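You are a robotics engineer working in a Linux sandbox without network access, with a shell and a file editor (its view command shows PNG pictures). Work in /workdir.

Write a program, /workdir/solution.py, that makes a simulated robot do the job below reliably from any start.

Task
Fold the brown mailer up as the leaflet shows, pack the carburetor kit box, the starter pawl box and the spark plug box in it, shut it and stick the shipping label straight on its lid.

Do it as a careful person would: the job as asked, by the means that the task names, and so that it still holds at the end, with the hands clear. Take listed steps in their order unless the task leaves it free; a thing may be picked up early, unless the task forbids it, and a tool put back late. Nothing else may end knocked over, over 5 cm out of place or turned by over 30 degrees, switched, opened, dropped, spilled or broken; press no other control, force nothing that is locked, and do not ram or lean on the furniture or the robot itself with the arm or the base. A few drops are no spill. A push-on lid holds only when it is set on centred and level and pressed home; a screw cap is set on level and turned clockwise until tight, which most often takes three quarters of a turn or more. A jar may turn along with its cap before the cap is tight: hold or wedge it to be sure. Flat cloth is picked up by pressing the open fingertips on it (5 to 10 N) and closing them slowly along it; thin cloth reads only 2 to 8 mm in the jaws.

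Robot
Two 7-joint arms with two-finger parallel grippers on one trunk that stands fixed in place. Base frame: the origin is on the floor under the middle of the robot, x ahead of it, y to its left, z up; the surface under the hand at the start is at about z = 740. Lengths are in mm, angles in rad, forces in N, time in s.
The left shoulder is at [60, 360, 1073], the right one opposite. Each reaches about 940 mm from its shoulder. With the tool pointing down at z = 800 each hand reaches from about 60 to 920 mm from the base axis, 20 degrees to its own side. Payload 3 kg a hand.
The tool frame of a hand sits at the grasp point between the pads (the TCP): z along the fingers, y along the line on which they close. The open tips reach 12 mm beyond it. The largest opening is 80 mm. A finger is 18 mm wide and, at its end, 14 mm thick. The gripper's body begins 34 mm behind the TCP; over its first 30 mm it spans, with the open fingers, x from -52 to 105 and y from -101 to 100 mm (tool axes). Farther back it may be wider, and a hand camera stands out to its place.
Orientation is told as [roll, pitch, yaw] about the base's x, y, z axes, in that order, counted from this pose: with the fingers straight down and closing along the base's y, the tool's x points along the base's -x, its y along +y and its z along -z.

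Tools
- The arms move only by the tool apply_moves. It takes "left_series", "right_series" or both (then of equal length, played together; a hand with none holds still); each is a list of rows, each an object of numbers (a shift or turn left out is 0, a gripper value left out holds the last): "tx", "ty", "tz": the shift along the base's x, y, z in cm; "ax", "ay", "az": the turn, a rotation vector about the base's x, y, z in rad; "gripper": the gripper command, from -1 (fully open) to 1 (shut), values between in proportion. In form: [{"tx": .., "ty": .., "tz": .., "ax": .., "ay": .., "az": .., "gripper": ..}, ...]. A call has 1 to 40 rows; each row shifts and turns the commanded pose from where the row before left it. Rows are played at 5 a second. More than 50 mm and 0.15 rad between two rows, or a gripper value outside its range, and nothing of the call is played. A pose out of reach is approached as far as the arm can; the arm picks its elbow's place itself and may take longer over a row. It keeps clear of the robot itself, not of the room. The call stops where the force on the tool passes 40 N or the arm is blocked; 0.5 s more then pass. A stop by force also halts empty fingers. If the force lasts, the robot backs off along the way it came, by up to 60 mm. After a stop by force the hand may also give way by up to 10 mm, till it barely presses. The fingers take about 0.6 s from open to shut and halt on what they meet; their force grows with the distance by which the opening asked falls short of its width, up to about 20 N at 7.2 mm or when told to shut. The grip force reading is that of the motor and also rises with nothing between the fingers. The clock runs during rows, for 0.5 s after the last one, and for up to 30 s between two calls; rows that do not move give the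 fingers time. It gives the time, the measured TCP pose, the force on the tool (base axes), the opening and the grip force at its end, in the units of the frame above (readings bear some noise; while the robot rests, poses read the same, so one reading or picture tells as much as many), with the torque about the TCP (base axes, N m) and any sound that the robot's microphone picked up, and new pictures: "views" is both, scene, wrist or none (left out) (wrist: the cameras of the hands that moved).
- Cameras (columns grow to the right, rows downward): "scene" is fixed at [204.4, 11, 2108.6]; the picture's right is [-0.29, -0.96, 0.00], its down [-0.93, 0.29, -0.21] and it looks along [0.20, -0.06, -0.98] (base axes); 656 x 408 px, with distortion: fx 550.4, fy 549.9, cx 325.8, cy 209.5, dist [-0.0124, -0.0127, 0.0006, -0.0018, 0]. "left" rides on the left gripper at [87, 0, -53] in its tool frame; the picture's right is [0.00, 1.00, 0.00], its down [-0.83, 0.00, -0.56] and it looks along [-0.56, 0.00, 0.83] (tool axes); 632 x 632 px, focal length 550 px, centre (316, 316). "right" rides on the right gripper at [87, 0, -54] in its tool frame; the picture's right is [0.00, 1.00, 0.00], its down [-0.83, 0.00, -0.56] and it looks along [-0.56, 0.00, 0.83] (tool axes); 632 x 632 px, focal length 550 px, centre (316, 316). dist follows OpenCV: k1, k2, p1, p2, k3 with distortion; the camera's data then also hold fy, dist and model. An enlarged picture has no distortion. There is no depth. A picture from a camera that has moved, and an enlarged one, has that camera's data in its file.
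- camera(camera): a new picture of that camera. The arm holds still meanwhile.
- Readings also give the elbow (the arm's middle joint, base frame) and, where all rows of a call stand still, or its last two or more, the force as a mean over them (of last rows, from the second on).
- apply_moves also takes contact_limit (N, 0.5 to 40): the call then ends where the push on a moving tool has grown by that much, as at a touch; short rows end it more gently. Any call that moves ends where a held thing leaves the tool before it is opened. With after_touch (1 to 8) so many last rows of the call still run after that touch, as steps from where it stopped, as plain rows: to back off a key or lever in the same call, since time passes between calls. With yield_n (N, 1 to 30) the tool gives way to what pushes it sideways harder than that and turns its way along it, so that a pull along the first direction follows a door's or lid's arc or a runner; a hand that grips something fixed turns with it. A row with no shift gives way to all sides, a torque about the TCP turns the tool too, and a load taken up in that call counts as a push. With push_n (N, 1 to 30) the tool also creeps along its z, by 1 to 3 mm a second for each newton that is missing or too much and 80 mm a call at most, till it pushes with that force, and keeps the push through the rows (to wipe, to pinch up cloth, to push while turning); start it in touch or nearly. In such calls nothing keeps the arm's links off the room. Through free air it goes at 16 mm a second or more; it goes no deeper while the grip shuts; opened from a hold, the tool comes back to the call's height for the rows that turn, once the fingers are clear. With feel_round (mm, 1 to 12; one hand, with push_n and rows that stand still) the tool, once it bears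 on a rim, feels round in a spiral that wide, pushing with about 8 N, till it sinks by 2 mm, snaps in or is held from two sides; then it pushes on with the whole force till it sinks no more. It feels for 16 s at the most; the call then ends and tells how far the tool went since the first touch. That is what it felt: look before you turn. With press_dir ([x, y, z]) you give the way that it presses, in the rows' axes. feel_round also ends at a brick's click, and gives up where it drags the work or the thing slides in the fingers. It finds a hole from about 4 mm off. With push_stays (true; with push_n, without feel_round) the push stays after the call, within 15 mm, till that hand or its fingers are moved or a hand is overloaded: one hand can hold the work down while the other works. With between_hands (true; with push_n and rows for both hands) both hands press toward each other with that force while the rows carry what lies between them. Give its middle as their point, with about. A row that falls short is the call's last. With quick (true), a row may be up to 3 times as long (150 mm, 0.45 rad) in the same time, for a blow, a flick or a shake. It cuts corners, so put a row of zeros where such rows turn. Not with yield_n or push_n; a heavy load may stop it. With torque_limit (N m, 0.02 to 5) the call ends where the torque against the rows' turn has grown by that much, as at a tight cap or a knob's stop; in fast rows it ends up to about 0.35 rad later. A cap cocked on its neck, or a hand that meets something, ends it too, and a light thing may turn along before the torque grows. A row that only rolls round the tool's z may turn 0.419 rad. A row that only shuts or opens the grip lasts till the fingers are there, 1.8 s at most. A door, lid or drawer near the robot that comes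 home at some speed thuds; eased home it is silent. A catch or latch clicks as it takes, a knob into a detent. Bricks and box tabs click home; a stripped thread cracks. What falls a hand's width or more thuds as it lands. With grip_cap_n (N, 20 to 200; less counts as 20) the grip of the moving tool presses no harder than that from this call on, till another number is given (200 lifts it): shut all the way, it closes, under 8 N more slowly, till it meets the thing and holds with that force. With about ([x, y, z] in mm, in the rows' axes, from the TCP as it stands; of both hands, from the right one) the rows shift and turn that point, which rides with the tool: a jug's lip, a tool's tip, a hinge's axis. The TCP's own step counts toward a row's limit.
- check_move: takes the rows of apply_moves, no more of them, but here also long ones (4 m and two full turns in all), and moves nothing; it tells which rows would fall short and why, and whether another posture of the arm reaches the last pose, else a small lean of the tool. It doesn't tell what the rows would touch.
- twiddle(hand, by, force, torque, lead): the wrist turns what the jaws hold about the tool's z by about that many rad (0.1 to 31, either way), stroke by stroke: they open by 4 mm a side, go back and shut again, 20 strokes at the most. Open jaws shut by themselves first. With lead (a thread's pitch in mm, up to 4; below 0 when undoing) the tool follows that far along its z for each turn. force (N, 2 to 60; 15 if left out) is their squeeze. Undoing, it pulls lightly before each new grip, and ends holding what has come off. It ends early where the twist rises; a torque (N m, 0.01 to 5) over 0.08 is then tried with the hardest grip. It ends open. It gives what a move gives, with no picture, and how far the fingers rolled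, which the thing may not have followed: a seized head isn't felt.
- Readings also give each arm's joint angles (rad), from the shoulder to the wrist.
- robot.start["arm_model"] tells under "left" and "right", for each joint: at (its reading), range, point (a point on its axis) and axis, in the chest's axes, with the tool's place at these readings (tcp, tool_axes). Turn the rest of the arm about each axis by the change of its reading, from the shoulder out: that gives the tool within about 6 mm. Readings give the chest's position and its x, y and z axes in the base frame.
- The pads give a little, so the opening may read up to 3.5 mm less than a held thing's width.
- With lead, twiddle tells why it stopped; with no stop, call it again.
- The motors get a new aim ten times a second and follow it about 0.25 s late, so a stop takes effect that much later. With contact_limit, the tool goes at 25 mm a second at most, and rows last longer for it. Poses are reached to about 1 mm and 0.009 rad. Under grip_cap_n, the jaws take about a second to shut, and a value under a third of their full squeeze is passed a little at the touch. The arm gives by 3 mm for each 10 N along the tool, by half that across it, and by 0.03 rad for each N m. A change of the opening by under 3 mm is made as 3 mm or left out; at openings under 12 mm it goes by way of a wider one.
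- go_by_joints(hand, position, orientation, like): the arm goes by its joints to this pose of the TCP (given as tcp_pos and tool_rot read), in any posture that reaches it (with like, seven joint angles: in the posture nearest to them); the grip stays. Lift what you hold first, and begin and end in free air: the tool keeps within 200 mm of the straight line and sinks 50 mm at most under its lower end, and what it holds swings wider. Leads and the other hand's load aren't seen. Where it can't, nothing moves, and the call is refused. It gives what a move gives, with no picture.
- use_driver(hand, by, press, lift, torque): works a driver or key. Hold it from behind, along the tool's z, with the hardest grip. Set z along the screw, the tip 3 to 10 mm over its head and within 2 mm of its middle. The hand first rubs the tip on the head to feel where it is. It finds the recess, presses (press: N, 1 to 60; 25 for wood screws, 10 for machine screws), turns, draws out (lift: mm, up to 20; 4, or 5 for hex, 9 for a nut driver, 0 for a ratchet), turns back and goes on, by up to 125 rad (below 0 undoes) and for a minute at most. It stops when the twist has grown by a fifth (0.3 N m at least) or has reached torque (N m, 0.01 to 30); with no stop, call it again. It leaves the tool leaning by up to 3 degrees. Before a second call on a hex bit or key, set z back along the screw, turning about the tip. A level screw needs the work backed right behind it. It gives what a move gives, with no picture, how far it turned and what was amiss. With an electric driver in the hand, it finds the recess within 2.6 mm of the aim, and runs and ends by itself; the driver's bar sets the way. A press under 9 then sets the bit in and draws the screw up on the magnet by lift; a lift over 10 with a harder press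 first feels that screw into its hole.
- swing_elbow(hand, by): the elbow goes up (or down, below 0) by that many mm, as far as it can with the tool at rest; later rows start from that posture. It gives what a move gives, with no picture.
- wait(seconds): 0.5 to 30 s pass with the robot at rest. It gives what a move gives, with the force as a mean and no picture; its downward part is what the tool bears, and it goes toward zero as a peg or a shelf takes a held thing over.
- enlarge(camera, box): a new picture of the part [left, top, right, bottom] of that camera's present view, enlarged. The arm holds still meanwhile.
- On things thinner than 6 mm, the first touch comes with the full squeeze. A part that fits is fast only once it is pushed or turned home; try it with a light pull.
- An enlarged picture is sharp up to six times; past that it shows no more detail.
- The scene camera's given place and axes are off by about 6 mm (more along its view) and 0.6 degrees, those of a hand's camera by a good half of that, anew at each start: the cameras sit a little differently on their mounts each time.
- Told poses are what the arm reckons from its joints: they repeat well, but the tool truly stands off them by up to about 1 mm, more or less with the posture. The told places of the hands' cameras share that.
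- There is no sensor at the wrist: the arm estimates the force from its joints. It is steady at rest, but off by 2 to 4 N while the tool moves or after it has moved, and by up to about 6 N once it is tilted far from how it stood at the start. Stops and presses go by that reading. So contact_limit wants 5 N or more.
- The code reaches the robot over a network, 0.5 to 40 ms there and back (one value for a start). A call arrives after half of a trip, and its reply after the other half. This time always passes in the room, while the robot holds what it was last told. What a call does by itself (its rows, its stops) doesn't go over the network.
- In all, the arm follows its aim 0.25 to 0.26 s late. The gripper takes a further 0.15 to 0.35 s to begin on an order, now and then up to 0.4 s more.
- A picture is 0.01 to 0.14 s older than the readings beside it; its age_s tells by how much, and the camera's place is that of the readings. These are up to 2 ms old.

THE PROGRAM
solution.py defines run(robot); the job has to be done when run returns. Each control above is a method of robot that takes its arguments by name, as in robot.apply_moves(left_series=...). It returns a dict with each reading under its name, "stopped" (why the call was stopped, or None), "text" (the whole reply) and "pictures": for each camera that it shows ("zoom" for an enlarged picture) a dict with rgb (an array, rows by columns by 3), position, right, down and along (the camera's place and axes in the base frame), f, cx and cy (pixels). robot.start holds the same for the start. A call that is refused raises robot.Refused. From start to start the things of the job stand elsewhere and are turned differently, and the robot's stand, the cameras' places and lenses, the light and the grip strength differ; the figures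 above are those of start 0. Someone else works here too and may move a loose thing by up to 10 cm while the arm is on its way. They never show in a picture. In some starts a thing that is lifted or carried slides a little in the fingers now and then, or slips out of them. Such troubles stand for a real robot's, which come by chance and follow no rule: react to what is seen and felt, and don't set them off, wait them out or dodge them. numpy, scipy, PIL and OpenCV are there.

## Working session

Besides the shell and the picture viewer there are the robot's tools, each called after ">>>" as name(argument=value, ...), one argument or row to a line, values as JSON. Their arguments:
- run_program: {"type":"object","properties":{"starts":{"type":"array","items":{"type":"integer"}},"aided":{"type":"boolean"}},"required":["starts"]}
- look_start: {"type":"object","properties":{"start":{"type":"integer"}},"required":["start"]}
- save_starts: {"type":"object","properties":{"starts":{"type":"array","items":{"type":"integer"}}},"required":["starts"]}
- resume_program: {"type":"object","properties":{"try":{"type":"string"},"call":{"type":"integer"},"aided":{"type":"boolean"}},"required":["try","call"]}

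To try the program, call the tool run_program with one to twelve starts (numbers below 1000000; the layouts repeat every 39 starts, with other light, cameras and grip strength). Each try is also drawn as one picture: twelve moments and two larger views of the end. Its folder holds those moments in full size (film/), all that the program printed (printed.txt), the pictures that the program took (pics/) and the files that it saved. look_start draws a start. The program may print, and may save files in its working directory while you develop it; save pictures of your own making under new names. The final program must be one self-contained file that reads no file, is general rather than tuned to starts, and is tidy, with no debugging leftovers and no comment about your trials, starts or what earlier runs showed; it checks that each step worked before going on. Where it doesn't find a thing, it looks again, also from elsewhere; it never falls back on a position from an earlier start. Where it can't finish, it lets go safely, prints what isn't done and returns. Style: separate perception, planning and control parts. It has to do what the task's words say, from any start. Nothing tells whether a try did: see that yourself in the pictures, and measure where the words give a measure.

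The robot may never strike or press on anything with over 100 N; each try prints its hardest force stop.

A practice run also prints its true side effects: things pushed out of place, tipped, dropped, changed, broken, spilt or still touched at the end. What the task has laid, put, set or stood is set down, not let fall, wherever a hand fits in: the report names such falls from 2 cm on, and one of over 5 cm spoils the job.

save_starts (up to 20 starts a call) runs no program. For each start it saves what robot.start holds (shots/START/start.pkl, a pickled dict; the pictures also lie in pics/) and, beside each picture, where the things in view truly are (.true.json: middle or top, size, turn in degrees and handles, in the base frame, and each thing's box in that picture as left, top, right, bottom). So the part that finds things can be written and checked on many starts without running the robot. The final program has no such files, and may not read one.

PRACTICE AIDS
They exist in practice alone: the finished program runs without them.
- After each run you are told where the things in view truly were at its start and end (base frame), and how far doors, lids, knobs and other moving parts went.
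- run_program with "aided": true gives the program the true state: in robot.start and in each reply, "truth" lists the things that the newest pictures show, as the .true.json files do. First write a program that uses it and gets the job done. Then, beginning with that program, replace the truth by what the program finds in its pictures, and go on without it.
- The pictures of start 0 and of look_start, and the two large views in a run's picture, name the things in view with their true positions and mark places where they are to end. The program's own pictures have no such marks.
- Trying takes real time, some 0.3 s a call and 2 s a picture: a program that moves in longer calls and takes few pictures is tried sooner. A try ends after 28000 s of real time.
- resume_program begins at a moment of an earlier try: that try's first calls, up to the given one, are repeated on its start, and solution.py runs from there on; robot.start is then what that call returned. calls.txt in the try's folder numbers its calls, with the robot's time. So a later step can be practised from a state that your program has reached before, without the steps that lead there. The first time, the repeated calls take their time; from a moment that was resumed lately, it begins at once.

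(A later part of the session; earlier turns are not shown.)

```bash
cd /workdir; cat dev/com.py dev/front.py dev/back.py dev/ears.py
```

```text
def here(b):
    m=b.T['brown mailer'];return Fr(m['centre'],m['yaw'])
def rep(b,tag,h=None,cam=None):
    if cam: b.cam(cam)
    F=here(b)
    print(f'#{b.n} {tag}:',b.angles(),*[f"{k[0]}F={F.of(k).R.T@b.force(k)}" for k in([h] if h else [])])
def park(b,h):
    F=here(b).of(h);b.go(h,[b.cmd[h]+F.d(0,0,12),b.cmd[h]+F.d(110,0,80),F(260,-40,200,45)])
def hold(b,h,n,u,v,t,lean,w=0):
    F=here(b).of(h);b.go(h,[F(u,v,120,t,lean,w),F(u,v,40,t,lean,w)],step=30);b.go(h,F(u,v,22,t,lean,w),step=9)
    kw=dict(push_n=n,push_stays=True,press_dir=[0,0,-1])
    b.stay(h,14,**kw);f=b.force(h)
    c=b.cmd[h]+f*A(.35,.35,0);b.go(h,[c]*4,**kw);print('hold',f,b.force(h))

class Edge:
    """poses of a finger pair whose side faces look at a free edge"""
    def __init__(s,F,pt,out,t,w=14):
        s.F,s.pt,s.out,s.t,s.w=F,A(*pt),A(*out),t,w;s.al=A(-out[1],out[0]);s.o3=F.d(*out,0);s.a3=F.d(*s.al,0);s.half=w/2+13.3;s.c=A(0,0,0)
    def corner(s,R,k,l=0): return R@A(-9*np.sign(R[:,0]@s.o3),k*s.half*np.sign(R[:,1]@s.a3),TIP-l)
    def __call__(s,d,z,lam=0,k=0,roll=0,sw=0,l=0):
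        P=s.F(0,0,0,s.t+sw,s.out*lam+s.al*roll,s.w)
        return P._replace(p=s.F.p(*(s.pt+s.out*d+s.al*k*s.half),z)-s.corner(P.R,k,l)+s.c)
    def where(s,P,k=0,l=0):
        q=s.F.inv(P.p+s.corner(P.R,k,l)-s.c);return A((q[:2]-s.pt)@s.out,q[2])
def get_under(b,h,E,L,parts=(),N0=8,dbg=True):
    """ends with the edge 20 mm up, 15 mm above the fingertips; E.c is set so that E(0,0) is the resting edge"""
    def pr(tag):
        if dbg: print('  ',tag,E.where(b.pose(h),1),E.where(b.pose(h),-1),f'N {b.force(h)@E.o3:.1f} Fz {b.force(h)[2]:.1f}',b.ang(*parts),b.T['brown mailer']['centre'],b.force(OTHER[h]))
    sw=deg(1.25/E.half);m=lambda d,z:E(d,z,0,1,0,sw);ret=lambda H:L-np.sqrt(L*L-H*H)
    b.go(h,[E(14,70),E(14,30)],step=30);b.go(h,E(9,10),step=7)
    r=b.go(h,E(8,-8),step=2.5,contact_limit=5);z0=E.where(b.pose(h))[1]
    if not r['stopped'] and not b.dry:
        b.go(h,[E(3,0,12,l=9),E(0,0,20,l=14),E(-ret(10),10,22,l=15),E(-ret(20),20,24,l=15)],step=3,turn=3,views='wrist');pr('overhang');return
    if not b.dry:E.c=z0*Z
    b.go(h,[m(8,2.5),m(4,1.5)],step=3);dz=1.5-E.where(b.pose(h),1)[1]
    f0=b.force(h)@E.o3;d=-2.
    for i in range(6):
        b.go(h,m(d,.4+dz),step=4);N=b.force(h)@E.o3-f0;dz+=np.clip(.4-E.where(b.pose(h),1)[1],-1,1)
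        if N>N0-1.5 or b.dry and i:break
        d-=np.clip((N0-N)*.5,1,3)
    pr(f'caught {d:.1f} f0 {f0:.1f}');d0=E.where(b.pose(h),1)[0]+.7;d-=.3
    e=(d+d0)/2-ret(20)-.5
    b.go(h,[E(d-ret(8.5),8.5,0,1,-8.5,sw,1.5),E(d-ret(8.5),8.5,0,-1,-8.5,-sw,6.5),E(e,20,0,-1,-8.5,-sw,6),E(e,20,0,-1,11,-sw,5),E(e,20,0,1,11,sw,12),E(e,20,0,1,0,sw,11),E(e,20,0,0,0,0,11)],step=2.5,turn=2,views='both');pr(f'walked {tip(b)}')
    E.c=E.c+d0*E.o3
def swing(h,E,R,th,l,lam,pre=0):
    """the edge of a flap of length R at angle th lies l above the fingertips, or they bear on its face l from the edge"""
    def f(a):
        r=R-pre
        if th>=90-a: return E((r-l)*cos(th)-R,(r-l)*sin(th),a)
        return E(r*cos(th)-R,r*sin(th),a,l=l)
    return leanest(h,f,lam)
def on_wall(F,u,th,r,t,lam,sgn=-1,w=14):
    """leading corner on the outer face of the front (sgn -1) or back wall at angle th, radius r"""
    E=Edge(F,(u,sgn*61.7),(0,sgn),t,w);n=1.4+max(0,18*sin(lam+th-180));return E(r*cos(th)+n*sin(th),1.4+r*sin(th)-n*cos(th),lam)
def drag(b,h,x,y,v=20):
    F=here(b).of(h);d=(A(x,y,740)-F.o)*1.03;b.go(h,[F(0,v,120,0,(10,0)),F(0,v,40,0,(10,0))],step=30);b.go(h,F(0,v,20,0,(10,0)),step=9)
    b.stay(h,10,push_n=8,press_dir=[0,0,-1])
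    b.go(h,b.cmd[h]+d,step=12,push_n=8,press_dir=[0,0,-1]);b.go(h,b.cmd[h]+100*Z,step=25,views='wrist')
    if b.dry:
        for t in b.r.s['truth']:
            if t['name']=='brown mailer':t['centre']=[x,y,741]
        b.note(b.r.s)
def lift(b,h,dz=100): b.go(h,[b.cmd[h]+12*Z,b.cmd[h]+dz*Z],step=25)
def slack(h,P):
    z=P.R[:,2];d=P.p-207*z-A(60,-360*SIDE[h],1073);a=d@z
    return 719-np.hypot(a,np.linalg.norm(d-a*z)-88)
def leanest(h,f,lam,need=14):
    while lam>0 and slack(h,f(lam))<need: lam=max(0,lam-1)
    return f(lam)
def tip(b):
    a=np.cumsum([b.T.get(n,{}).get('now',0) for n in('back wall','lid','tuck flap')]);L=A(64.8,119,58.5)
    return A(L@cos(a)-242.3,L@sin(a)+1.4,np.hypot(L@cos(a),L@sin(a)))
def begin(b,h,P,want=40):
    K=b.arm[h];az=np.arctan2(360+P.p[1]*SIDE[h],P.p[0]-60)
    q=K.ease(A(az-1,.75,.9,2.4,-1.2,.65,az+.8-rad(P.yaw*SIDE[h])),P,20,0)[1]
    for i in range(6):q=K.solve(q,P,want)
    b.joints(h,P,q);b.go(h,P)
def front(b,var=0):
    F=here(b);L=F.of('left')
    begin(b,'left',L(100,-130,130,180,w=14),50);begin(b,'right',F(100,50,140,180,(15,15)),45)
    hold(b,'right',18,-30,33,180,(14,24));h='left';F=here(b).of(h)
    E=Edge(F,(32,-126.3),(0,-1),180);get_under(b,h,E,64.6,['front wall'],dbg=False);rep(b,'under',h)
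    W=lambda th,r=56:on_wall(F,32,th,r,180,np.interp(th,(55,120),(35,44)))
    b.go(h,[swing(h,E,64.6,th,l,lam,.5) for th,l,lam in((24,11,10),(32,10,22),(42,9,32),(55,8,35))]+[W(th) for th in range(70,151,10)],step=8,views='wrist');rep(b,'150',h)
    b.wait(6)
    b.go(h,[W(th,58) for th in(125,100,70)],step=15,views='wrist');rep(b,'rest',h)
    b.go(h,[W(th,58) for th in(100,125,140,150)+((157,) if var else ())],step=10,views='wrist');rep(b,f'again {var}',h)
    b.wait(3 if var else 20)
    b.go(h,[W(th,58) for th in(140,120,100,70)],step=15,views='wrist');rep(b,'rest',h)
def back(b):
    F=here(b);L=F.of('left');P=['back wall','lid','tuck flap']
    b.go('left',[L(230,-80,170,180),L(260,100,170,180),L(130,290,120,180)]);b.go('right',[F(60,20,170,120,(5,10)),F(30,-10,170,0,(0,-5))])
    hold(b,'right',18,-20,-30,0,(0,-10));h='left';F=here(b).of(h)
    E=Edge(F,(30,304),(0,1),180);R=242.3;get_under(b,h,E,R,P)
    lam=lambda th:np.interp(th,(5,20,55),(0,22,35))
    for ths in((7,10,15),(20,25,30,35),(40,50,55,60,65,75),(85,95,105)):
        b.go(h,[swing(h,E,R,th,np.interp(th,(10,55,60,70),(11,6,7,30)),lam(th),np.interp(th,(7,20),(.5,-.5))) for th in ths],step=8,views='both');rep(b,f'{ths} {E.where(b.pose(h))} {tip(b)}',h)
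    b.wait(5)
    b.go(h,[swing(h,E,R,th,28,lam(th),-3) for th in(90,75,65,55,45)],step=15,views='scene');rep(b,'free')
    G=Edge(F,(30,61.7),(0,1),180);a,c=b.T['back wall']['now'],b.T['lid']['now']
    if b.dry:a,c=50,10
    k=64.8*A(cos(a),sin(a));e=A(cos(a+c),sin(a+c));n=A(e[1],-e[0]);top=k+177*e;p0=k+e*(30-k[1]+55*e[0])/e[1]+55*n
    b.go(h,[leanest(h,lambda l:G(*q,l),35) for q in(top-25*e+62*n,top-80*e+60*n,p0)],step=15,views='both');rep(b,f'behind {top} {p0} {b.cmd[h].lean}',h)
    W=lambda th,r=56:on_wall(F,30,th,r,180,np.interp(th,(125,145),(40,38)),1)
    for ths in((80,),(90,100,110),(120,130),(140,),(145,),(150,)):
        b.go(h,[W(th) for th in ths],step=5,views='both');rep(b,f'{ths} {b.force("right")}',h)
    b.wait(12);rep(b,'held',h,'scene')
    b.go(h,[W(th) for th in(130,110,90,70)]+[G(100,45,30),leanest(h,lambda l:G(160,160,l),20)],step=10);rep(b,'free',h,'scene')
    b.go('right',b.cmd['right']+F.d(0,0,100),step=20);rep(b,'free',h,'scene')
def on_ear(F,sgn,wall,eps,gap=0):
    """a finger on the outside of the front (sgn -1) or back ear, folded by eps"""
    s,c=cos(wall),sin(wall);up=A(0,sgn*s,c);inw=A(0,-sgn*c,s);al=cos(eps)*X+sin(eps)*inw;n=sin(eps)*X-cos(eps)*inw
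    p=A(95.3,sgn*61.7,1.4)+(34-38*s*sin(eps))*up+np.interp(eps,(90,130),(41,47))*al+(1.4+gap)*n;z=35
    if sgn<0:
        t=np.interp(eps,(60,150),(0,-18));return F(*(p+n*(13.3*abs(sin(eps-t))+9*abs(cos(eps-t))))[:2],z,t)
    lam=np.interp(eps,(0,30,60,100,150),(30,19,11,9,14));e=min(max(eps,0),90)
    return F(*(p-(p[2]-z)*lam/57*al)[:2],z,90-e,lam*A(cos(e),-sin(e)),80,(np.interp(eps,(85,100),(0,-9)),-40,TIP))
def fold_ear(b,h,sgn,top=150):
    F=here(b).of(h);w='back' if sgn>0 else 'front';wall=b.T[w+' wall']['now'];name=f'{h} {w} ear'
    P=lambda e,g=0:on_ear(F,sgn,wall,e,g);S=P(-8,7);ax=-S.R[:,2]
    b.go(h,[S+ax*130,S+ax*50],step=35);b.go(h,S,step=12)
    for es in((0,15,30,45),(60,75,90),(105,120,135,top)):
        b.go(h,[P(e) for e in es],step=8,views='both');rep(b,f'{name} {es}',h)
    b.wait(12)
    b.go(h,[P(e) for e in(130,110,90,70)]+[P(70,6)],step=12);b.go(h,b.cmd[h]-b.cmd[h].R[:,2]*110,step=30,views='both');rep(b,'free',h)
def pin(G,r,w,z=36,u=66,tilt=5):
    """fingers round the front wall; r rolls the blank about the side crease on the hand's own side"""
    return G(99-(99-u)*cos(r)+z*sin(r),-61.7-z*sin(tilt),(99-u)*sin(r)+z*cos(r),90,(17+r,-tilt),w)
def pinch(b,o):
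    G=here(b).of(o)
    b.travel(o,[pin(G,0,40,130)+G.d(60,0,0),pin(G,0,40,110)],40)
    b.go(o,[pin(G,0,40,70),pin(G,0,36)],step=15);b.go(o,[pin(G,0,18)]*2+[pin(G,0,8)]*3+[pin(G,0,0)]*4,views='both');rep(b,f'pinched {b.last[o+"_grip_width"]}',o)
    return G
def unpinch(b,o,G):
    b.go(o,[pin(G,0,30)]*4+[pin(G,0,30,130)],step=20,views='both');rep(b,'unpinched',o)
def ears(b,h,back=True):
    o=OTHER[h];G=here(b).of(o);F=here(b).of(h)
    if back:
        b.travel(o,[G(200,-40,170,90,(10,0),80),G(185,0,120,90,(18,0),80)]);b.travel(h,[F(230,-20,170,70,(15,0),80),F(230,20,170,90,(20,0),80)],55)
        hold(b,o,12,185,0,90,(18,0),80);fold_ear(b,h,1)
    lift(b,o,130);b.travel(h,F(220,-60,150,0),30);G=pinch(b,o);fold_ear(b,h,-1);return G
def shift(b,o,G,dx,dy):
    N=Fr(G.o+A(dx,dy,0),G.yaw,G.side);b.go(o,pin(N,0,0),step=8,views='scene')
    if b.dry:
        for t in b.r.s['truth']:
            if t['name']=='brown mailer':t['centre']=N.o.tolist()
        b.note(b.r.s)
    rep(b,f'shifted {N.o}');return N
```

```bash
cd /workdir; cat dev/side.py dev/close.py dev/label.py dev/geo.py
```

```text
def on_side(F,phi,top,inner,r,lam,w=None,dz=0):
    """the inner finger on the inner wall, r from its crease; without w the outer finger backs the outer wall"""
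    e=lambda a:A(cos(a),sin(a));psi=phi+top+inner;K=A(99,1.4)+65*e(phi)+6.5*e(phi+top)
    if psi<90-lam: q,at=K+61.8*e(psi),lambda w:(0,w/2+13.3,TIP-61.8+r)
    else: q,at=K+r*e(psi)+1.4*e(psi-90),lambda w:(0,w/2+13.3*(psi<180-lam),TIP)
    if w is None:w=(101.9+q[1]*cos(phi)-q[0])/cos(lam)
    return F(q[0],0,q[1]+dz,0,(lam,0),w,at(w))
def ang(b,n,dflt): return dflt if b.dry else b.T[n]['now']
def raise_side(b,h,G):
    o=OTHER[h];F=G.of(h);b.travel(h,F(255,0,130,0,(20,0),36))
    E=lambda u,z:F(u,0,z,0,(20,0),36,(0,18+13.3,TIP-16))
    b.move(**{o:[pin(G,r,0) for r in(4,8,12,12,12,12)],h:[E(250,z) for z in(110,100,90,80)]+[E(242,65),E(224,65)]},step=10,turn=4)
    b.move(**{o:[pin(G,r,0) for r in(8,4,0)],h:[E(u,65) for u in(223,220,216)]},turn=2)
    b.go(h,[on_side(F,*k) for k in((35,8,7,46,20,36),(45,13,12,46,20,36))],step=8,views='wrist');rep(b,'raised',h)
def press_ear(b,o,G):
    th=ang(b,'back wall',68);C=lambda t,dz=0:G(96.5,61.7+60.3*cos(t)-33*sin(t)-2,1.4+60.3*sin(t)+33*cos(t)+dz,0,(0,-8),80,(0,46.6,TIP))
    b.travel(o,[C(th,70)+G.d(0,-25,0),C(th,35)]);b.go(o,C(th,8),step=9);kw=dict(push_n=14,push_stays=True,press_dir=[0,0,-1])
    b.stay(o,7,**kw);d=b.cmd[o].p-C(th).p;b.go(o,[C(t)+d for t in np.linspace(th,92,8)[1:]]+[C(92)+d],views='both',**kw);rep(b,f'ear pressed {d}',o);b.show([o])
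def roll_side(b,h,F):
    F=F.of(h);S=lambda *k,**kw:on_side(F,*k,**kw)
    def go(P,step=7):
        r=b.go(h,P,views='wrist',step=step,turn=5);a=b.ang(h+' outer wall',h+' wall top',h+' inner wall')
        print(b.n,F.inv(b.pose(h).p),round(P[-1].w,1),a,F.R.T@b.force(h),r[h+'_grip_width'],r[h+'_grasp_force'],F.inv(A(*b.T['brown mailer']['centre']))[:2],[l[:90] for l in r['text'].split('\n') if 'click' in l or 'sound' in l])
        return a[1] or 0
    go([S(60,20,15,44,20,42),S(75,30,15,42,22,49),S(85,44,14,40,24,49),S(88,57,15,40,24,49),S(89.5,68,27,40,24)])
    go([S(89.5,72,25,r,24) for r in(33,26,19,13,9,9,9)])
    go([S(89.5,86,25,9,21,dz=-1.5),S(89.5,100,28,9,18,dz=-3)]+[S(89.5,100,28,9,18,dz=-3)]*10,3)
    go([S(89.5,100,45,16,12,dz=-2),S(89.5,98,56,28,5,dz=-1),S(89.5,94,65,41,0)],5)
    Q=lambda z,w:F(100.9-max(w,9.3)/2,0,z,0,w=w)
    go([Q(28,19),Q(28,15),Q(28.5,12),Q(28.5,12)]);t=go([Q(28.5,0)]*5)
    if t<84:t=go([Q(24,0),Q(21,0),Q(19,0),Q(17,0)])
    if t<84:t=go([Q(19,7)]*5)
    if t<84:t=go([Q(17,7),Q(15,7)])
    if t<84:t=go([Q(17,12)]*5)
    go([b.cmd[h].grip(30)]*4);go([F(95.8,0,130,0,w=30)],25)
    if ang(b,h+' inner wall',90)+ang(b,h+' wall top',90)<168:raise Stop('not locked')
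def sides(b,G):
    st=dict(front=85,back=68,lid=-22,fear=90,bear=90);b.card(G,**st)
    raise_side(b,'right',G);F=G.of('right')
    b.go('right',[on_side(F,*k) for k in((60,15,15,44,18,36),(80,20,15,42,12,36),(60,13,12,44,18,36),(40,9,9,46,20,36),(32,6,6,46,20,36))],step=10)
    unpinch(b,'left',G);press_ear(b,'left',here(b).of('left'));st.update(back=90);b.card(G,**st)
    F=here(b);b.go('right',on_side(F,45,13,12,46,20,36),step=8);roll_side(b,'right',F);second(b,G)
def second(b,G):
    F=here(b);st=dict(front=85,back=86,lid=-22,fear=90,bear=90,outerR=90,topR=90,innerR=90);b.card(G,**st)
    lift(b,'left',70);b.travel('left',F.of('left')(255,0,150,0,(20,0),36));b.cam('scene');rep(b,'first side')
    G=pinch(b,'right');G=shift(b,'right',G,10,-60);b.card(G,**st);raise_side(b,'left',G);roll_side(b,'left',G);unpinch(b,'right',G)
BOX=dict(front=88,back=86,fear=90,bear=90,outer=90,top=90,inner=90)
def pack(b):
    h='left';F=here(b);L=F.of(h);b.card(F,lid=-22,**BOX);b.travel('right',F(260,-40,170,60,w=30))
    for n,u in(('carburetor kit box',-42),('starter pawl box',11),('spark plug box',51)):
        t=b.T[n];yaw=(t['yaw']+150)%180-150;w=t['size'][1];z=t['size'][2]-9
        P=lambda dz,w:Pose(A(*t['centre'][:2],740+z+TIP+dz),yaw,A(0,0),w)
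        b.travel(h,[b.cmd[h]+L.d(80,0,20),P(110,w+24)]);b.go(h,[P(25,w+24)],step=30);b.go(h,[P(0,w+24)],step=9);b.go(h,[P(0,w-7)]*4+[P(95,w-7)],step=25);print(n,b.last['left_grip_width'],b.force(h))
        Q=lambda z,w,u=u:L(u,4,z,0,(0,0),w)
        b.travel(h,[Q(105,w-7,170),Q(105,w-7)]);b.go(h,Q(42,w-7),step=22);b.go(h,Q(25.5,w-7),step=6);f=b.force(h);b.go(h,[Q(25.5,w+14)]*4+[Q(110,w+14)],step=25,views='wrist');rep(b,f'{f} {F.inv(A(*b.T[n]["centre"]))} {b.T[n]["yaw"]}')
class Lid:
    def __init__(s,wall,a): s.H=A(0,61.7+64.8*cos(wall),1.4+64.8*sin(wall));s.a=a;s.S=A(0,cos(a),sin(a));s.N=A(0,-sin(a),cos(a));s.C=s.H+119*s.S
def flap_pinch(G,D,tau,r,w,u=50,out=15):
    f=A(0,cos(D.a+tau),sin(D.a+tau));n=A(0,-f[2],f[1])
    return aim(G,D.C+r*f+u*X,-f*cos(out)-X*sin(out),n,w,(0,0,TIP))
def on_wing(F,D,eps,up=0,w=30):
    e=np.clip(eps,0,90);dirs=lambda a:(cos(a)*X+sin(a)*D.N,sin(a)*X-cos(a)*D.N);al,m=dirs(eps);ae,me=dirs(e)
    lam=np.interp(eps,(0,90,150),(18,28,52));z=-cos(lam)*D.S-sin(lam)*ae
    return aim(F,D.H+87.5*X+72*D.S+np.interp(eps,(90,130),(41,46))*al+1.4*m-up*z,z,-me,w,(np.interp(eps,(85,100),(0,-9)),-w/2,TIP))
def lid_of(b): w=ang(b,'back wall',86);return Lid(w,w+ang(b,'lid',-22))
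def wing(b,h,tau):
    o=OTHER[h];F=here(b).of(h);G=F.of(o);D=lid_of(b);P=lambda r,w:flap_pinch(G,D,tau,r,w)
    b.travel(o,[P(100,50)+G.d(90,-30,0),P(85,50)],40);b.travel(h,[on_wing(F,D,-18,90)+F.d(40,-20,0),on_wing(F,D,-18,60)],62)
    b.move(**{o:P(30,50),h:on_wing(F,D,-18)},step=15);b.go(o,[P(30,20)]*2+[P(30,0)]*5,views='scene');rep(b,f'flap pinched {b.last[o+"_grip_width"]}',o)
    for es in((0,15,30,45,60,75,90),(105,120,135,150)):
        b.go(h,[on_wing(F,D,e) for e in es],step=9,views='both');rep(b,f'{h} wing {es[-1]}',h)
    b.wait(5);b.go(h,[on_wing(F,D,e) for e in(130,110,90,75)]+[on_wing(F,D,75,70)],step=14,views='both');rep(b,'free',h);return G,D
def hold_rim(b,h,F,n=18):
    print('POST',b.q(h),b.arm[h].swivel(b.q(h)))
    P=lambda z:F(95.5,-5,z,90,(22,0),60,(-9,0,TIP))
    b.travel(h,[P(200)+F.d(60,-30,0),P(110)+F.d(20,-10,0)],40);b.go(h,P(80),step=9);b.stay(h,10,push_n=n,push_stays=True,press_dir=[0,0,-1]);print('rim',b.force(h),F.inv(b.pose(h).p-P(0).p+F.o))
def peg(G,D,tau,slack=0,r=34,up=0,u=15):
    """front fingertip on the flap, back fingertip on the lid"""
    beta=np.interp(D.a,(55,90,120,160),(0,18,33,38));g=180-tau-beta
    f=A(0,cos(D.a+tau),sin(D.a+tau));m=A(0,f[2],-f[1]);z=A(0,cos(D.a+180-beta),sin(D.a+180-beta));w=r*sin(g)+max(0,r*cos(g))*np.tan(rad(beta))+3.4+slack
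    return aim(G,D.C+r*f+1.4*m+u*X-(up+max(0,-13.3*np.tan(rad(90-g))))*z,z,A(0,z[2],-z[1]),w,(0,w/2,TIP))
def shut(b):
    F=here(b);b.card(F,lid=-22,**BOX);tau=ang(b,'tuck flap',0)
    G,D=wing(b,'left',tau);b.card(F,lid=-22,wingL=90,**BOX);b.go('right',[flap_pinch(G,D,tau,30,40)]*4+[flap_pinch(G,D,tau,90,40),flap_pinch(G,D,tau,100,40)+G.d(120,-30,0)],step=25,views='both');rep(b,'let go')
    tau=ang(b,'tuck flap',0);G,D=wing(b,'right',tau);b.card(F,lid=-22,wing=90,**BOX);hold_rim(b,'right',here(b));h='left';wall=ang(b,'back wall',86);b.card(F,lid=-35,wing=90,**BOX)
    path=[(np.interp(t,(0,50),(D.a,47)),t) for t in range(10,111,10)]
    b.go(h,[flap_pinch(G,Lid(wall,a),t,30,0) for a,t in path],views='both');rep(b,'flap turned',h);b.wait(4)
    b.go(h,[flap_pinch(G,Lid(wall,a),t,30,0) for a,t in((49,100),(52,85),(56,68))]);D=Lid(wall,56)
    b.go(h,[flap_pinch(G,D,68,30,36)]*4+[flap_pinch(G,D,68,85,36)],step=20,views='both');rep(b,'flap free',h)
    G=here(b).of(h);a=wall+ang(b,'lid',-30);tau=ang(b,'tuck flap',65);D=Lid(wall,a);b.card(F,lid=a-wall,wing=90,tuck=tau,**BOX)
    b.travel(h,[peg(G,Lid(wall,110),tau,25,up=60),peg(G,D,tau,25,up=45),peg(G,D,tau,25,up=20)],40);b.card(F,lid=90,wing=90,tuck=90,**BOX)
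    b.go(h,[peg(G,Lid(wall,a+k),t,sl) for k,t,sl in((0,tau,25),(4,85,16),(10,100,8),(18,112,2))],step=8,views='both');rep(b,'pegged',h)
    for As in((100,110,120),(130,140,150),(155,160)):
        b.go(h,[peg(G,Lid(wall,x),112) for x in As],step=9,views='both');rep(b,f'lid {As[-1]}',h)
    P=lambda v,z,lv,w=56:G(15,v,z,90,(0,lv),w,(0,-w/2,TIP));q=G.inv(b.cmd[h].p+b.cmd[h].R@A(0,21.5,TIP));print('back tip',q)
    b.go(h,[P(q[1]-3,q[2]-3,-24),P(-28,80,-10),P(-32,72,0)],step=4,views='both');rep(b,'down',h)
    b.go(h,P(-32,65,0),step=2,views='both');rep(b,'home',h);b.show([h])
    b.go(h,P(-32,130,0),step=20);lift(b,'right',80);b.wait(2);rep(b,'shut',None,'scene')
def nip(F,v,z,w,lam,u=0):
    """the lower pad's tip at v, z"""
    return F(u,v,z,90,(0,-lam),w,(0,w/2,TIP))
def job(b):
    t=b.T['shipping label'];L=Fr(t['centre'],t['yaw'],1,815);h='right'
    lam={689:55,601:45,652:35}.get(round(t['centre'][0]),45);N=lambda v,z,w:nip(L,v,z,w,lam);K=b.arm[h]
    def tell(tag):
        t=b.T['shipping label'];print(tag,L.inv(A(*t['centre'])),t['yaw'],t['tilt'],t['foot_top_z'],b.force(h),b.last['right_grip_width'])
    m,q=K.best(N(-40,0,0));H=N(-60,90,0);m2,q=K.ease(q,H,20,0);print('POSTURE',lam,m,m2,q)
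    tv,tz=-50+14*sin(lam),-14*cos(lam)-3;w=(4-tz)/sin(lam)
    b.joints(h,H,q);S=N(tv-22,tz,w)
    b.go(h,[S+Z*30,S],step=20);b.go(h,N(tv,tz,w),step=6,views='wrist')
    b.go(h,[N(tv,tz+9,w),N(tv,tz+14,w/2),N(tv+2,tz+18,0)]+[N(tv+2,tz+18,0)]*3,step=5,views='wrist');tell('shut')
    b.go(h,[N(-30,30,0),N(-15,70,0),N(-5,130,0)],step=12,views='wrist');tell('up')
    if b.dry:return
    c=b.r.start['pictures']['scene']
    def look(tag):
        p=project(c,L.p(0,20,30));b.zoom('scene',[p[0]-55,p[1]-45,p[0]+55,p[1]+45]);tell(tag)
    look('hang')
    for v,z in((20,75),(10,50),(-8,14)):
        b.go(h,N(v,z,0),step=8,views='wrist');tell(f'{v} {z}')
    b.go(h,[N(-8,14,0).grip(16)]*4+[N(-40,16,16),N(-70,40,16)],step=7,views='wrist');look('end')
"""offline geometry: hands, blank, clearance, drawing"""
import numpy as np,cv2,itertools
from scipy.spatial import ConvexHull
from lib import *
def box(x,y,z): return np.array(list(itertools.product(x,y,z)),float)
def cyl(r,z,c=(0,0)): a=np.linspace(0,2*np.pi,12,endpoint=False);return np.array([[c[0]+r*np.cos(t),c[1]+r*np.sin(t),q] for t in a for q in z])
def hand(w):
    H={}
    for s,n in((1,'f+'),(-1,'f-')):
        H[n]=box((-9,9),(s*w/2,s*(w/2+13.3)),(-5,12.2))
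        H[n+'u']=np.r_[box((-9,9),(s*(w/2+2),s*(w/2+14)),(-5,)),box((-10.5,10.5),(s*(w/2+2),s*(w/2+26)),(-22,-34))]
    H['body']=box((-20,20),(-102,102),(-108,-34))
    H['cam']=box((72,108),(-20,20),(-83,-50))
    H['stalk']=np.r_[box((20,30),(-10,10),(-100,-84)),box((72,),(-10,10),(-83,-62))]
    H['blk']=box((-52,-20),(-17,17),(-84,-46))
    H['l7']=cyl(46,(-108,-260))
    return H
def place(H,p,R): return {k:v@R.T+p for k,v in H.items()}
T=1.4
def mirror(P,s): return [(s*u,v) for u,v in P]
def panels():
    """name: (parent, hinge point (u,v), axis (u,v), outline)"""
    P={'base':(None,(0,0),(1,0),[(-98,-61.5),(98,-61.5),(98,61.5),(-98,61.5)]),
       'front':('base',(0,-61.7),(-1,0),[(-95.3,-126.3),(95.3,-126.3),(95.3,-62),(-95.3,-62)]),
       'back':('base',(0,61.7),(1,0),[(-95.3,62),(95.3,62),(95.3,126.5),(-95.3,126.5)]),
       'lid':('back',(0,126.5),(1,0),[(-87.5,126.5),(87.5,126.5),(87.5,245.5),(-87.5,245.5)]),
       'tuck':('lid',(0,245.5),(1,0),[(-82.3,245.5),(82.3,245.5),(82.3,284),(76.4,298),(62.3,304),(-62.3,304),(-76.4,298),(-82.3,284)])}
    for s,n in((1,'R'),(-1,'L')):
        ax=(0,-s)
        ear=[(95.3,64.5),(152,64.5),(152,108),(128,122),(95.3,124)]
        P['fear'+n]=('front',(s*95.3,0),ax,[(s*u,-v) for u,v in ear])
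        P['bear'+n]=('back',(s*95.3,0),ax,mirror(ear,s))
        P['outer'+n]=('base',(s*99,0),ax,mirror([(99,-62.8),(164,-62.8),(164,62.8),(99,62.8)],s))
        P['top'+n]=('outer'+n,(s*164,0),ax,mirror([(164,-60),(170.5,-60),(170.5,60),(164,60)],s))
        P['inner'+n]=('top'+n,(s*170.5,0),ax,mirror([(170.5,-58.5),(232.3,-55.7),(235,-44),(235,44),(232.3,55.7),(170.5,58.5)],s))
        P['wing'+n]=('lid',(s*87.5,0),ax,mirror([(87.5,129.5),(101,133),(115,142),(127,155),(142.3,180),(142.3,219),(87.5,239)],s))
    return P
PAN=panels()
def frames(ang):
    Fm={}
    for n,(par,h,ax,_) in PAN.items():
        if par is None: Fm[n]=(np.eye(3),np.zeros(3));continue
        a=ang.get(n,ang.get(n[:-1],0));Rp,tp=Fm[par];R=rot((*ax,0),a);h=A(*h,T)
        Fm[n]=(Rp@R,Rp@(h-R@h)+tp)
    return Fm
def blank(ang):
    Fm=frames(ang)
    return {n:np.array([(u,v,z) for u,v in PAN[n][3] for z in(0,2*T)])@Fm[n][0].T+Fm[n][1] for n in PAN}
_c={}
def edges(V):
    h=ConvexHull(V);E=set()
    for i,s in enumerate(h.simplices):
        for j,nb in enumerate(h.neighbors[i]):
            if abs(h.equations[i,:3]@h.equations[nb,:3])<.9999: E.add(tuple(sorted(np.delete(s,j))))
    return h.equations,list(E)
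def dist(Va,Vb):
    """separating-axis lower bound of the distance (negative: depth)"""
    (qa,ea),(qb,eb)=edges(Va),edges(Vb)
    da=np.array([Va[i]-Va[j] for i,j in ea]);db=np.array([Vb[i]-Vb[j] for i,j in eb])
    C=np.cross(da[:,None],db[None]).reshape(-1,3);n=np.linalg.norm(C,axis=1);C=C[n>1e-6]/n[n>1e-6,None]
    N=np.r_[qa[:,:3],qb[:,:3],C];a=Va@N.T;b=Vb@N.T
    return np.maximum(a.min(0)-b.max(0),b.min(0)-a.max(0)).max()
def near(Sa,Sb,lim=10):
    out=[]
    for a,Va in Sa.items():
        for b,Vb in Sb.items():
            if np.maximum(Va.min(0)-Vb.max(0),Vb.min(0)-Va.max(0)).max()>lim: continue
            d=dist(Va,Vb)
            if d<lim: out.append((round(float(d),1),a,b))
    return sorted(out)
def low(S): k=min(S,key=lambda k:S[k][:,2].min());return round(float(S[k][:,2].min()),1),k
def draw(sets,az=30,el=30,s=1.1,size=(520,440),c=(0,40,60)):
    """sets: [(dict of hulls, bgr)], view from azimuth az (0: from -v), elevation el"""
    e=A(np.sin(rad(az))*np.cos(rad(el)),-np.cos(rad(az))*np.cos(rad(el)),np.sin(rad(el)));r=A(np.cos(rad(az)),np.sin(rad(az)),0);u=np.cross(e,r)
    W,Hh=size;img=np.full((Hh,W,3),255,np.uint8);zb=np.full((Hh,W),-1e9);gx,gy=np.meshgrid(np.arange(W),np.arange(Hh))
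    for S,col in sets:
        for V in S.values():
            h=ConvexHull(V);Q=np.c_[W/2+s*(V-c)@r,Hh/2-s*(V-c)@u,(V-c)@e]
            for t,q in zip(h.simplices,h.equations):
                if q[:3]@e<=1e-3: continue
                m=np.zeros((Hh,W),np.uint8);cv2.fillConvexPoly(m,np.round(Q[t,:2]*16).astype(np.int32),1,8,4)
                k=np.linalg.lstsq(np.c_[Q[t,:2],np.ones(3)],Q[t,2],rcond=None)[0];z=np.clip(k[0]*gx+k[1]*gy+k[2],Q[t,2].min(),Q[t,2].max());m=(m>0)&(z>zb)
                zb[m]=z[m];img[m]=np.array(col)*(.6+.4*q[:3]@unit(A(.3,-.5,.8)))
    g=np.maximum(abs(cv2.Sobel(zb.clip(-500),-1,1,0)),abs(cv2.Sobel(zb.clip(-500),-1,0,1)));img[g>40]//=2
    return img
CARD=(110,170,220);LC=(240,180,160);RC=(170,240,170)
G=Fr((0,0),0,z0=0);GL=G.of('left')
def at(P): return place(hand(P.w or 0),P.p,P.R)
```

```bash
cd /workdir; cat dev/dry.py tools/pic.py tools/sheet.py tools/edge.py; ls runs | tail -5; ls shots/0 shots/0/pics; ls v | head -50
```

```text
"""kinematic dry run of solution-style code: python3 dev/dry.py start [state.pkl]"""
import sys,pickle,json,copy
sys.path.insert(0,'/workdir/dev')
from geo import *
CH=A(0,0,1073)
class Arm:
    def __init__(s,m,q):
        s.at=np.array(m['at']);s.rg=np.array(m['range']);s.pt=np.array(m['point'])+CH;s.ax=np.array(m['axis']);s.ax/=np.linalg.norm(s.ax,axis=1)[:,None]
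        s.tcp=np.array(m['tcp'])+CH;s.R=Rot.from_matrix(np.array(m['tool_axes']).T).as_matrix();s.q=np.array(q,float);s.home=s.q.copy()
    def fk(s,q):
        R=np.eye(3);t=np.zeros(3);P=[];Ax=[]
        for i in range(7):
            P.append(R@s.pt[i]+t);Ax.append(R@s.ax[i]);Q=Rot.from_rotvec(s.ax[i]*(q[i]-s.at[i])).as_matrix()
            t=t+R@(s.pt[i]-Q@s.pt[i]);R=R@Q
        return R@s.tcp+t,R@s.R,np.array(P),np.array(Ax)
    def ik(s,p,R):
        for it in range(30):
            c,C,P,Ax=s.fk(s.q);e=np.r_[(p-c)/300,Rot.from_matrix(R@C.T).as_rotvec()]
            if np.linalg.norm(e)<1e-3:break
            J=np.r_[np.cross(Ax,c-P).T/300,Ax.T];dq=J.T@np.linalg.solve(J@J.T+1e-4*np.eye(6),e)
            s.q=np.clip(s.q+dq/max(1,abs(dq).max()/.2),s.rg[:,0],s.rg[:,1])
        return np.linalg.norm(e)
    def links(s,side):
        c,C,P,Ax=s.fk(s.q);a=Ax[5]*side
        return [(P[3],P[3]*.45+P[4]*.55,62),(P[3]*.45+P[4]*.55+a*45,P[4]+a*70,45),(P[4],P[4]+a*60,52),(P[4],c-C[:,2]*215,50),(c-C[:,2]*155,c-C[:,2]*245,48)]
def seg(a,b,c,d):
    t=np.linspace(0,1,12)[:,None];return np.linalg.norm((a+(b-a)*t)[:,None]-(c+(d-c)*t)[None],axis=2).min()
class Fake:
    class Refused(Exception):pass
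    def __init__(s,n,state=None):
        st=pickle.load(open(f'/workdir/shots/{n}/start.pkl','rb'));s.model=st['arm_model']
        st['truth']=json.load(open(f'/workdir/shots/{n}/pics/000_scene.true.json'))
        if isinstance(st['truth'],dict):st['truth']=st['truth']['things']
        if state: st.update(state)
        st['text']='';st['stopped']=None
        s.start=st;s.s=dict(st);s.n=0
        s.arm={h:Arm(s.model[h],st[h+'_joint angles']) for h in SIDE}
        s.P={h:(np.array(st[h+'_tcp_pos']),Rot.from_euler('xyz',st[h+'_tool_rot']).as_matrix()@R0) for h in SIDE};s.obst={};s.log=[]
        for t in json.load(open(f'/workdir/shots/{n}/pics/000_scene.true.json'))['things']:
            R=rot(Z,t.get('yaw',0))
            if t['name']=='shipping label': s.obst['feeder']=box((-60,60),(-50,92),(-75,0))@R.T+t['centre']
            elif t['name'].endswith(' box'): s.obst[t['name']]=box(*[(-a/2,a/2) for a in t['size']])@R.T+t['centre']
    def apply_moves(s,left_series=None,right_series=None,**kw):
        s.n+=1;S={h:r for h,r in(('left',left_series),('right',right_series)) if r};worst={}
        def note(k,v,i,lim):
            if v<lim and (k not in worst or v<worst[k][0]):worst[k]=(round(float(v),2),i)
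        for i in range(len(next(iter(S.values())))):
            for h,rows in S.items():
                r=rows[i];d=A(*[r.get(k,0) for k in('tx','ty','tz')])*10;a=A(*[r.get(k,0) for k in('ax','ay','az')])
                assert np.linalg.norm(d)<=50 and np.linalg.norm(a)<=.15,(d,a)
                s.P[h]=(s.P[h][0]+d,Rot.from_rotvec(a).as_matrix()@s.P[h][1])
                if 'gripper' in r:s.s[h+'_grip_width']=round(40*(1-r['gripper']),1)
                note(h+' reach',-s.arm[h].ik(*s.P[h]),i,-.004)
                m=np.minimum(s.arm[h].q-s.arm[h].rg[:,0],s.arm[h].rg[:,1]-s.arm[h].q);note(f'{h} j{m.argmin()+1}',m.min(),i,.15)
            H={h:place(hand(s.s[h+'_grip_width']),*s.P[h]) for h in SIDE};K={h:s.arm[h].links(SIDE[h]) for h in SIDE}
            for d,a,b in near(H['left'],H['right'],28)[:1]:note('hands '+a+'/'+b,d,i,28)
            d_,i_,j_=min((seg(a,b,c,d)-r-q,i_,j_) for i_,(a,b,r) in enumerate(K['left']) for j_,(c,d,q) in enumerate(K['right']));note(f'arms{i_}{j_}',d_,i,25)
            for h in SIDE:
                V=np.r_[H[h]['body'],H[h]['cam'],H[h]['blk']];note(h+' hand/arm',min(seg(a,b,v,v)-r for a,b,r in K[OTHER[h]] for v in V),i,45)
            for h in S:
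                z,k=low({k:v for k,v in H[h].items() if k[0]!='f'});note(f'{h} {k} table',z-740,i,8)
                note(h+' arm table',min(min(a[2],b[2])-r for a,b,r in K[h])-740,i,25)
                for d,a,b in near({k:v for k,v in H[h].items() if k[0]!='f'},getattr(s,'card',{}),5)[:1]:note(f'{h} {a}/{b}',d,i,5)
                for d,a,b in near(H[h],s.obst,8)[:1]:note(f'{h} {a}/{b}',d,i,8)
        s.shown=getattr(s,'shown',0)+bool(worst)
        if worst and s.shown<=int(__import__("os").environ.get("NW",12)):print(f'   DRY call {s.n}:',worst,*([s.arm[h].q for h in SIDE] if '-q' in sys.argv else []))
        for h in SIDE:
            s.s[h+'_tcp_pos']=s.P[h][0].tolist();s.s[h+'_tool_rot']=Rot.from_matrix(s.P[h][1]@R0).as_euler('xyz').tolist();s.s[h+'_joint angles']=s.arm[h].q.tolist();s.s[h+'_elbow']=s.arm[h].fk(s.arm[h].q)[2][3].tolist()
        return dict(s.s)
    def go_by_joints(s,hand,position,orientation,like):
        from scipy.optimize import least_squares
        a=s.arm[hand];p=np.array(position);R=Rot.from_euler('xyz',orientation).as_matrix()@R0
        def f(q):
            c,C,_,_=a.fk(q);return np.r_[(c-p)/100,Rot.from_matrix(R@C.T).as_rotvec(),(q-like)*.01]
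        q0=a.q;a.q=least_squares(f,like).x;dv=[a.fk(q0+(a.q-q0)*t)[0]-(s.P[hand][0]*(1-t)+p*t) for t in np.linspace(0,1,9)];False and print(f'   jump {s.n+1} {hand} dq {abs(a.q-q0).max():.2f} off {np.abs(dv).max(0)} sink {np.min(dv,0)[2]:.0f}',a.q);a.home=a.q.copy();s.P[hand]=(p,R);return s.apply_moves(**{hand+'_series':[{}]})
    def set_blank(s,F,ang):
        s.card={k:v@rot(Z,F.yaw).T+F.o for k,v in blank(ang).items()}
        s.s['truth']=[t for t in s.s['truth'] if not t['name'].startswith('brown mailer')]+[dict(name='brown mailer',centre=F.o.tolist(),yaw=F.yaw)]
    def enlarge(s,camera,box): s.n+=1;return dict(s.s)
    def camera(s,camera): s.n+=1;return dict(s.s)
    def wait(s,seconds): s.n+=1;return dict(s.s)
if __name__=='__main__':
    import builtins,io
    g={'__name__':'sol'};exec(open('/workdir/solution.py').read(),g)
    quiet='-v' not in sys.argv
    if quiet:g['print']=lambda *a,**k:None
    st=pickle.load(open(sys.argv[2],'rb')) if len(sys.argv)>2 and sys.argv[2][0]!='-' else None
    f=Fake(int(sys.argv[1]),st);g['run'](f);print('dry done',f.n,'calls',{h:f.arm[h].q.round(2).tolist() for h in SIDE})
import sys,json,cv2,numpy as np
sys.path.insert(0,'/workdir/dev')
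from lib import *
def load(f):
    c={k:(np.array(v) if isinstance(v,list) else v) for k,v in json.load(open(f[:-4]+'.json')).items()}
    c['rgb']=cv2.imread(f)[...,::-1];return c
def rectify(c,o,ex,ey,xr,yr,s):
    u,v=np.meshgrid(np.arange(xr[0],xr[1],1/s),np.arange(yr[1],yr[0],-1/s))
    P=o+u[...,None]*ex+v[...,None]*ey
    q=project(c,P).astype(np.float32)
    return cv2.remap(np.ascontiguousarray(c['rgb'][...,::-1]),q[...,0]-.5,q[...,1]-.5,cv2.INTER_CUBIC)
import sys,cv2,numpy as np
def sheet(files,out,cols,w=None,labels=None):
    ims=[cv2.imread(f) if isinstance(f,str) else f for f in files]
    if w: ims=[cv2.resize(i,(w,int(i.shape[0]*w/i.shape[1])),interpolation=cv2.INTER_AREA) for i in ims]
    H=max(i.shape[0] for i in ims);W=max(i.shape[1] for i in ims)
    rows=(len(ims)+cols-1)//cols
    S=np.zeros((rows*H,cols*W,3),np.uint8)
    for k,i in enumerate(ims):
        i=i.copy()
        if labels: cv2.putText(i,str(labels[k]),(4,18),0,0.6,(0,255,255),2)
        S[k//cols*H:k//cols*H+i.shape[0],k%cols*W:k%cols*W+i.shape[1]]=i
    cv2.imwrite(out,S)
if __name__=='__main__':
    out=sys.argv[1];cols=int(sys.argv[2]);w=int(sys.argv[3]);fs=sys.argv[4:]
    sheet(fs,out,cols,w or None,[f.split('/')[-1][:-4] for f in fs])
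import sys;sys.path.insert(0,'/workdir/tools')
from pic import *
from sheet import sheet
def edge(c):
    xs=np.arange(200,470,1.5);ys=np.arange(-560,561,4.);best=[]
    rgb=np.log(cv2.GaussianBlur(c['rgb'].astype(np.float32),(0,0),.6)+8)
    for slope in np.linspace(-.02,.02,9):
        P=np.stack(np.broadcast_arrays(xs[:,None]+slope*ys,ys,740.),-1);q=project(c,P).astype(np.float32)-.5
        I=cv2.remap(rgb,q[...,0],q[...,1],cv2.INTER_LINEAR,borderValue=(np.nan,)*3)
        d=np.nan_to_num(np.clip(I[4:]-I[:-4],-.06,.06));far=np.roll(I,-8,0)[2:-2];grey=np.nan_to_num(np.ptp(far,axis=2),nan=9)<.3
        d=cv2.blur(d*grey[...,None],(25,1));s=np.linalg.norm(d,axis=2).mean(1);best.append(s)
    S=np.array(best);i,j=np.unravel_index(S.argmax(),S.shape);s=S.max(0);s2=np.where(abs(xs[2:-2]-xs[2+j])>15,s,0)
    return xs[2+j],S[i,j],xs[2+s2.argmax()],s2.max(),np.median(s)
E={};ims=[]
for n in range(39):
    c=load(f'/workdir/shots/{n}/pics/000_scene.png');e=edge(c);E[n]=e[0]
    T={t['name']:t for t in json.load(open(f'/workdir/shots/{n}/pics/000_scene.true.json'))['things']}
    l=T.get('shipping label',{});m=T.get('brown mailer',{})
    print(n,'edge %.0f %.3f | %.0f %.3f | %.3f'%e,'label',l.get('centre'),l.get('yaw'),'mailer',m.get('centre'),m.get('yaw'))
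    im=rectify(c,A(0,0,740),-Y,X,(-600,600),(190,470),.33)
    for a in(0,380):cv2.line(im,(a,int((470-e[0])*.33)),(a+16,int((470-e[0])*.33)),(0,0,255),1)
    ims.append(im)
sheet(ims,'/workdir/v/a.png',4,None,list(range(39)));json.dump(E,open('/workdir/tools/edges.json','w'))
059_start24
060_start24
061_start24
062_start24
063_start24
shots/0:
pics
start.pkl

shots/0/pics:
000_left.json
000_left.png
000_left.true.json
000_right.json
000_right.png
000_right.true.json
000_scene.json
000_scene.png
000_scene.true.json
a.png
b.png
leaf.png
s13.png
s14.png
s27.png
s4.png
t13.png
t14.png
t27.png
t4.png
```

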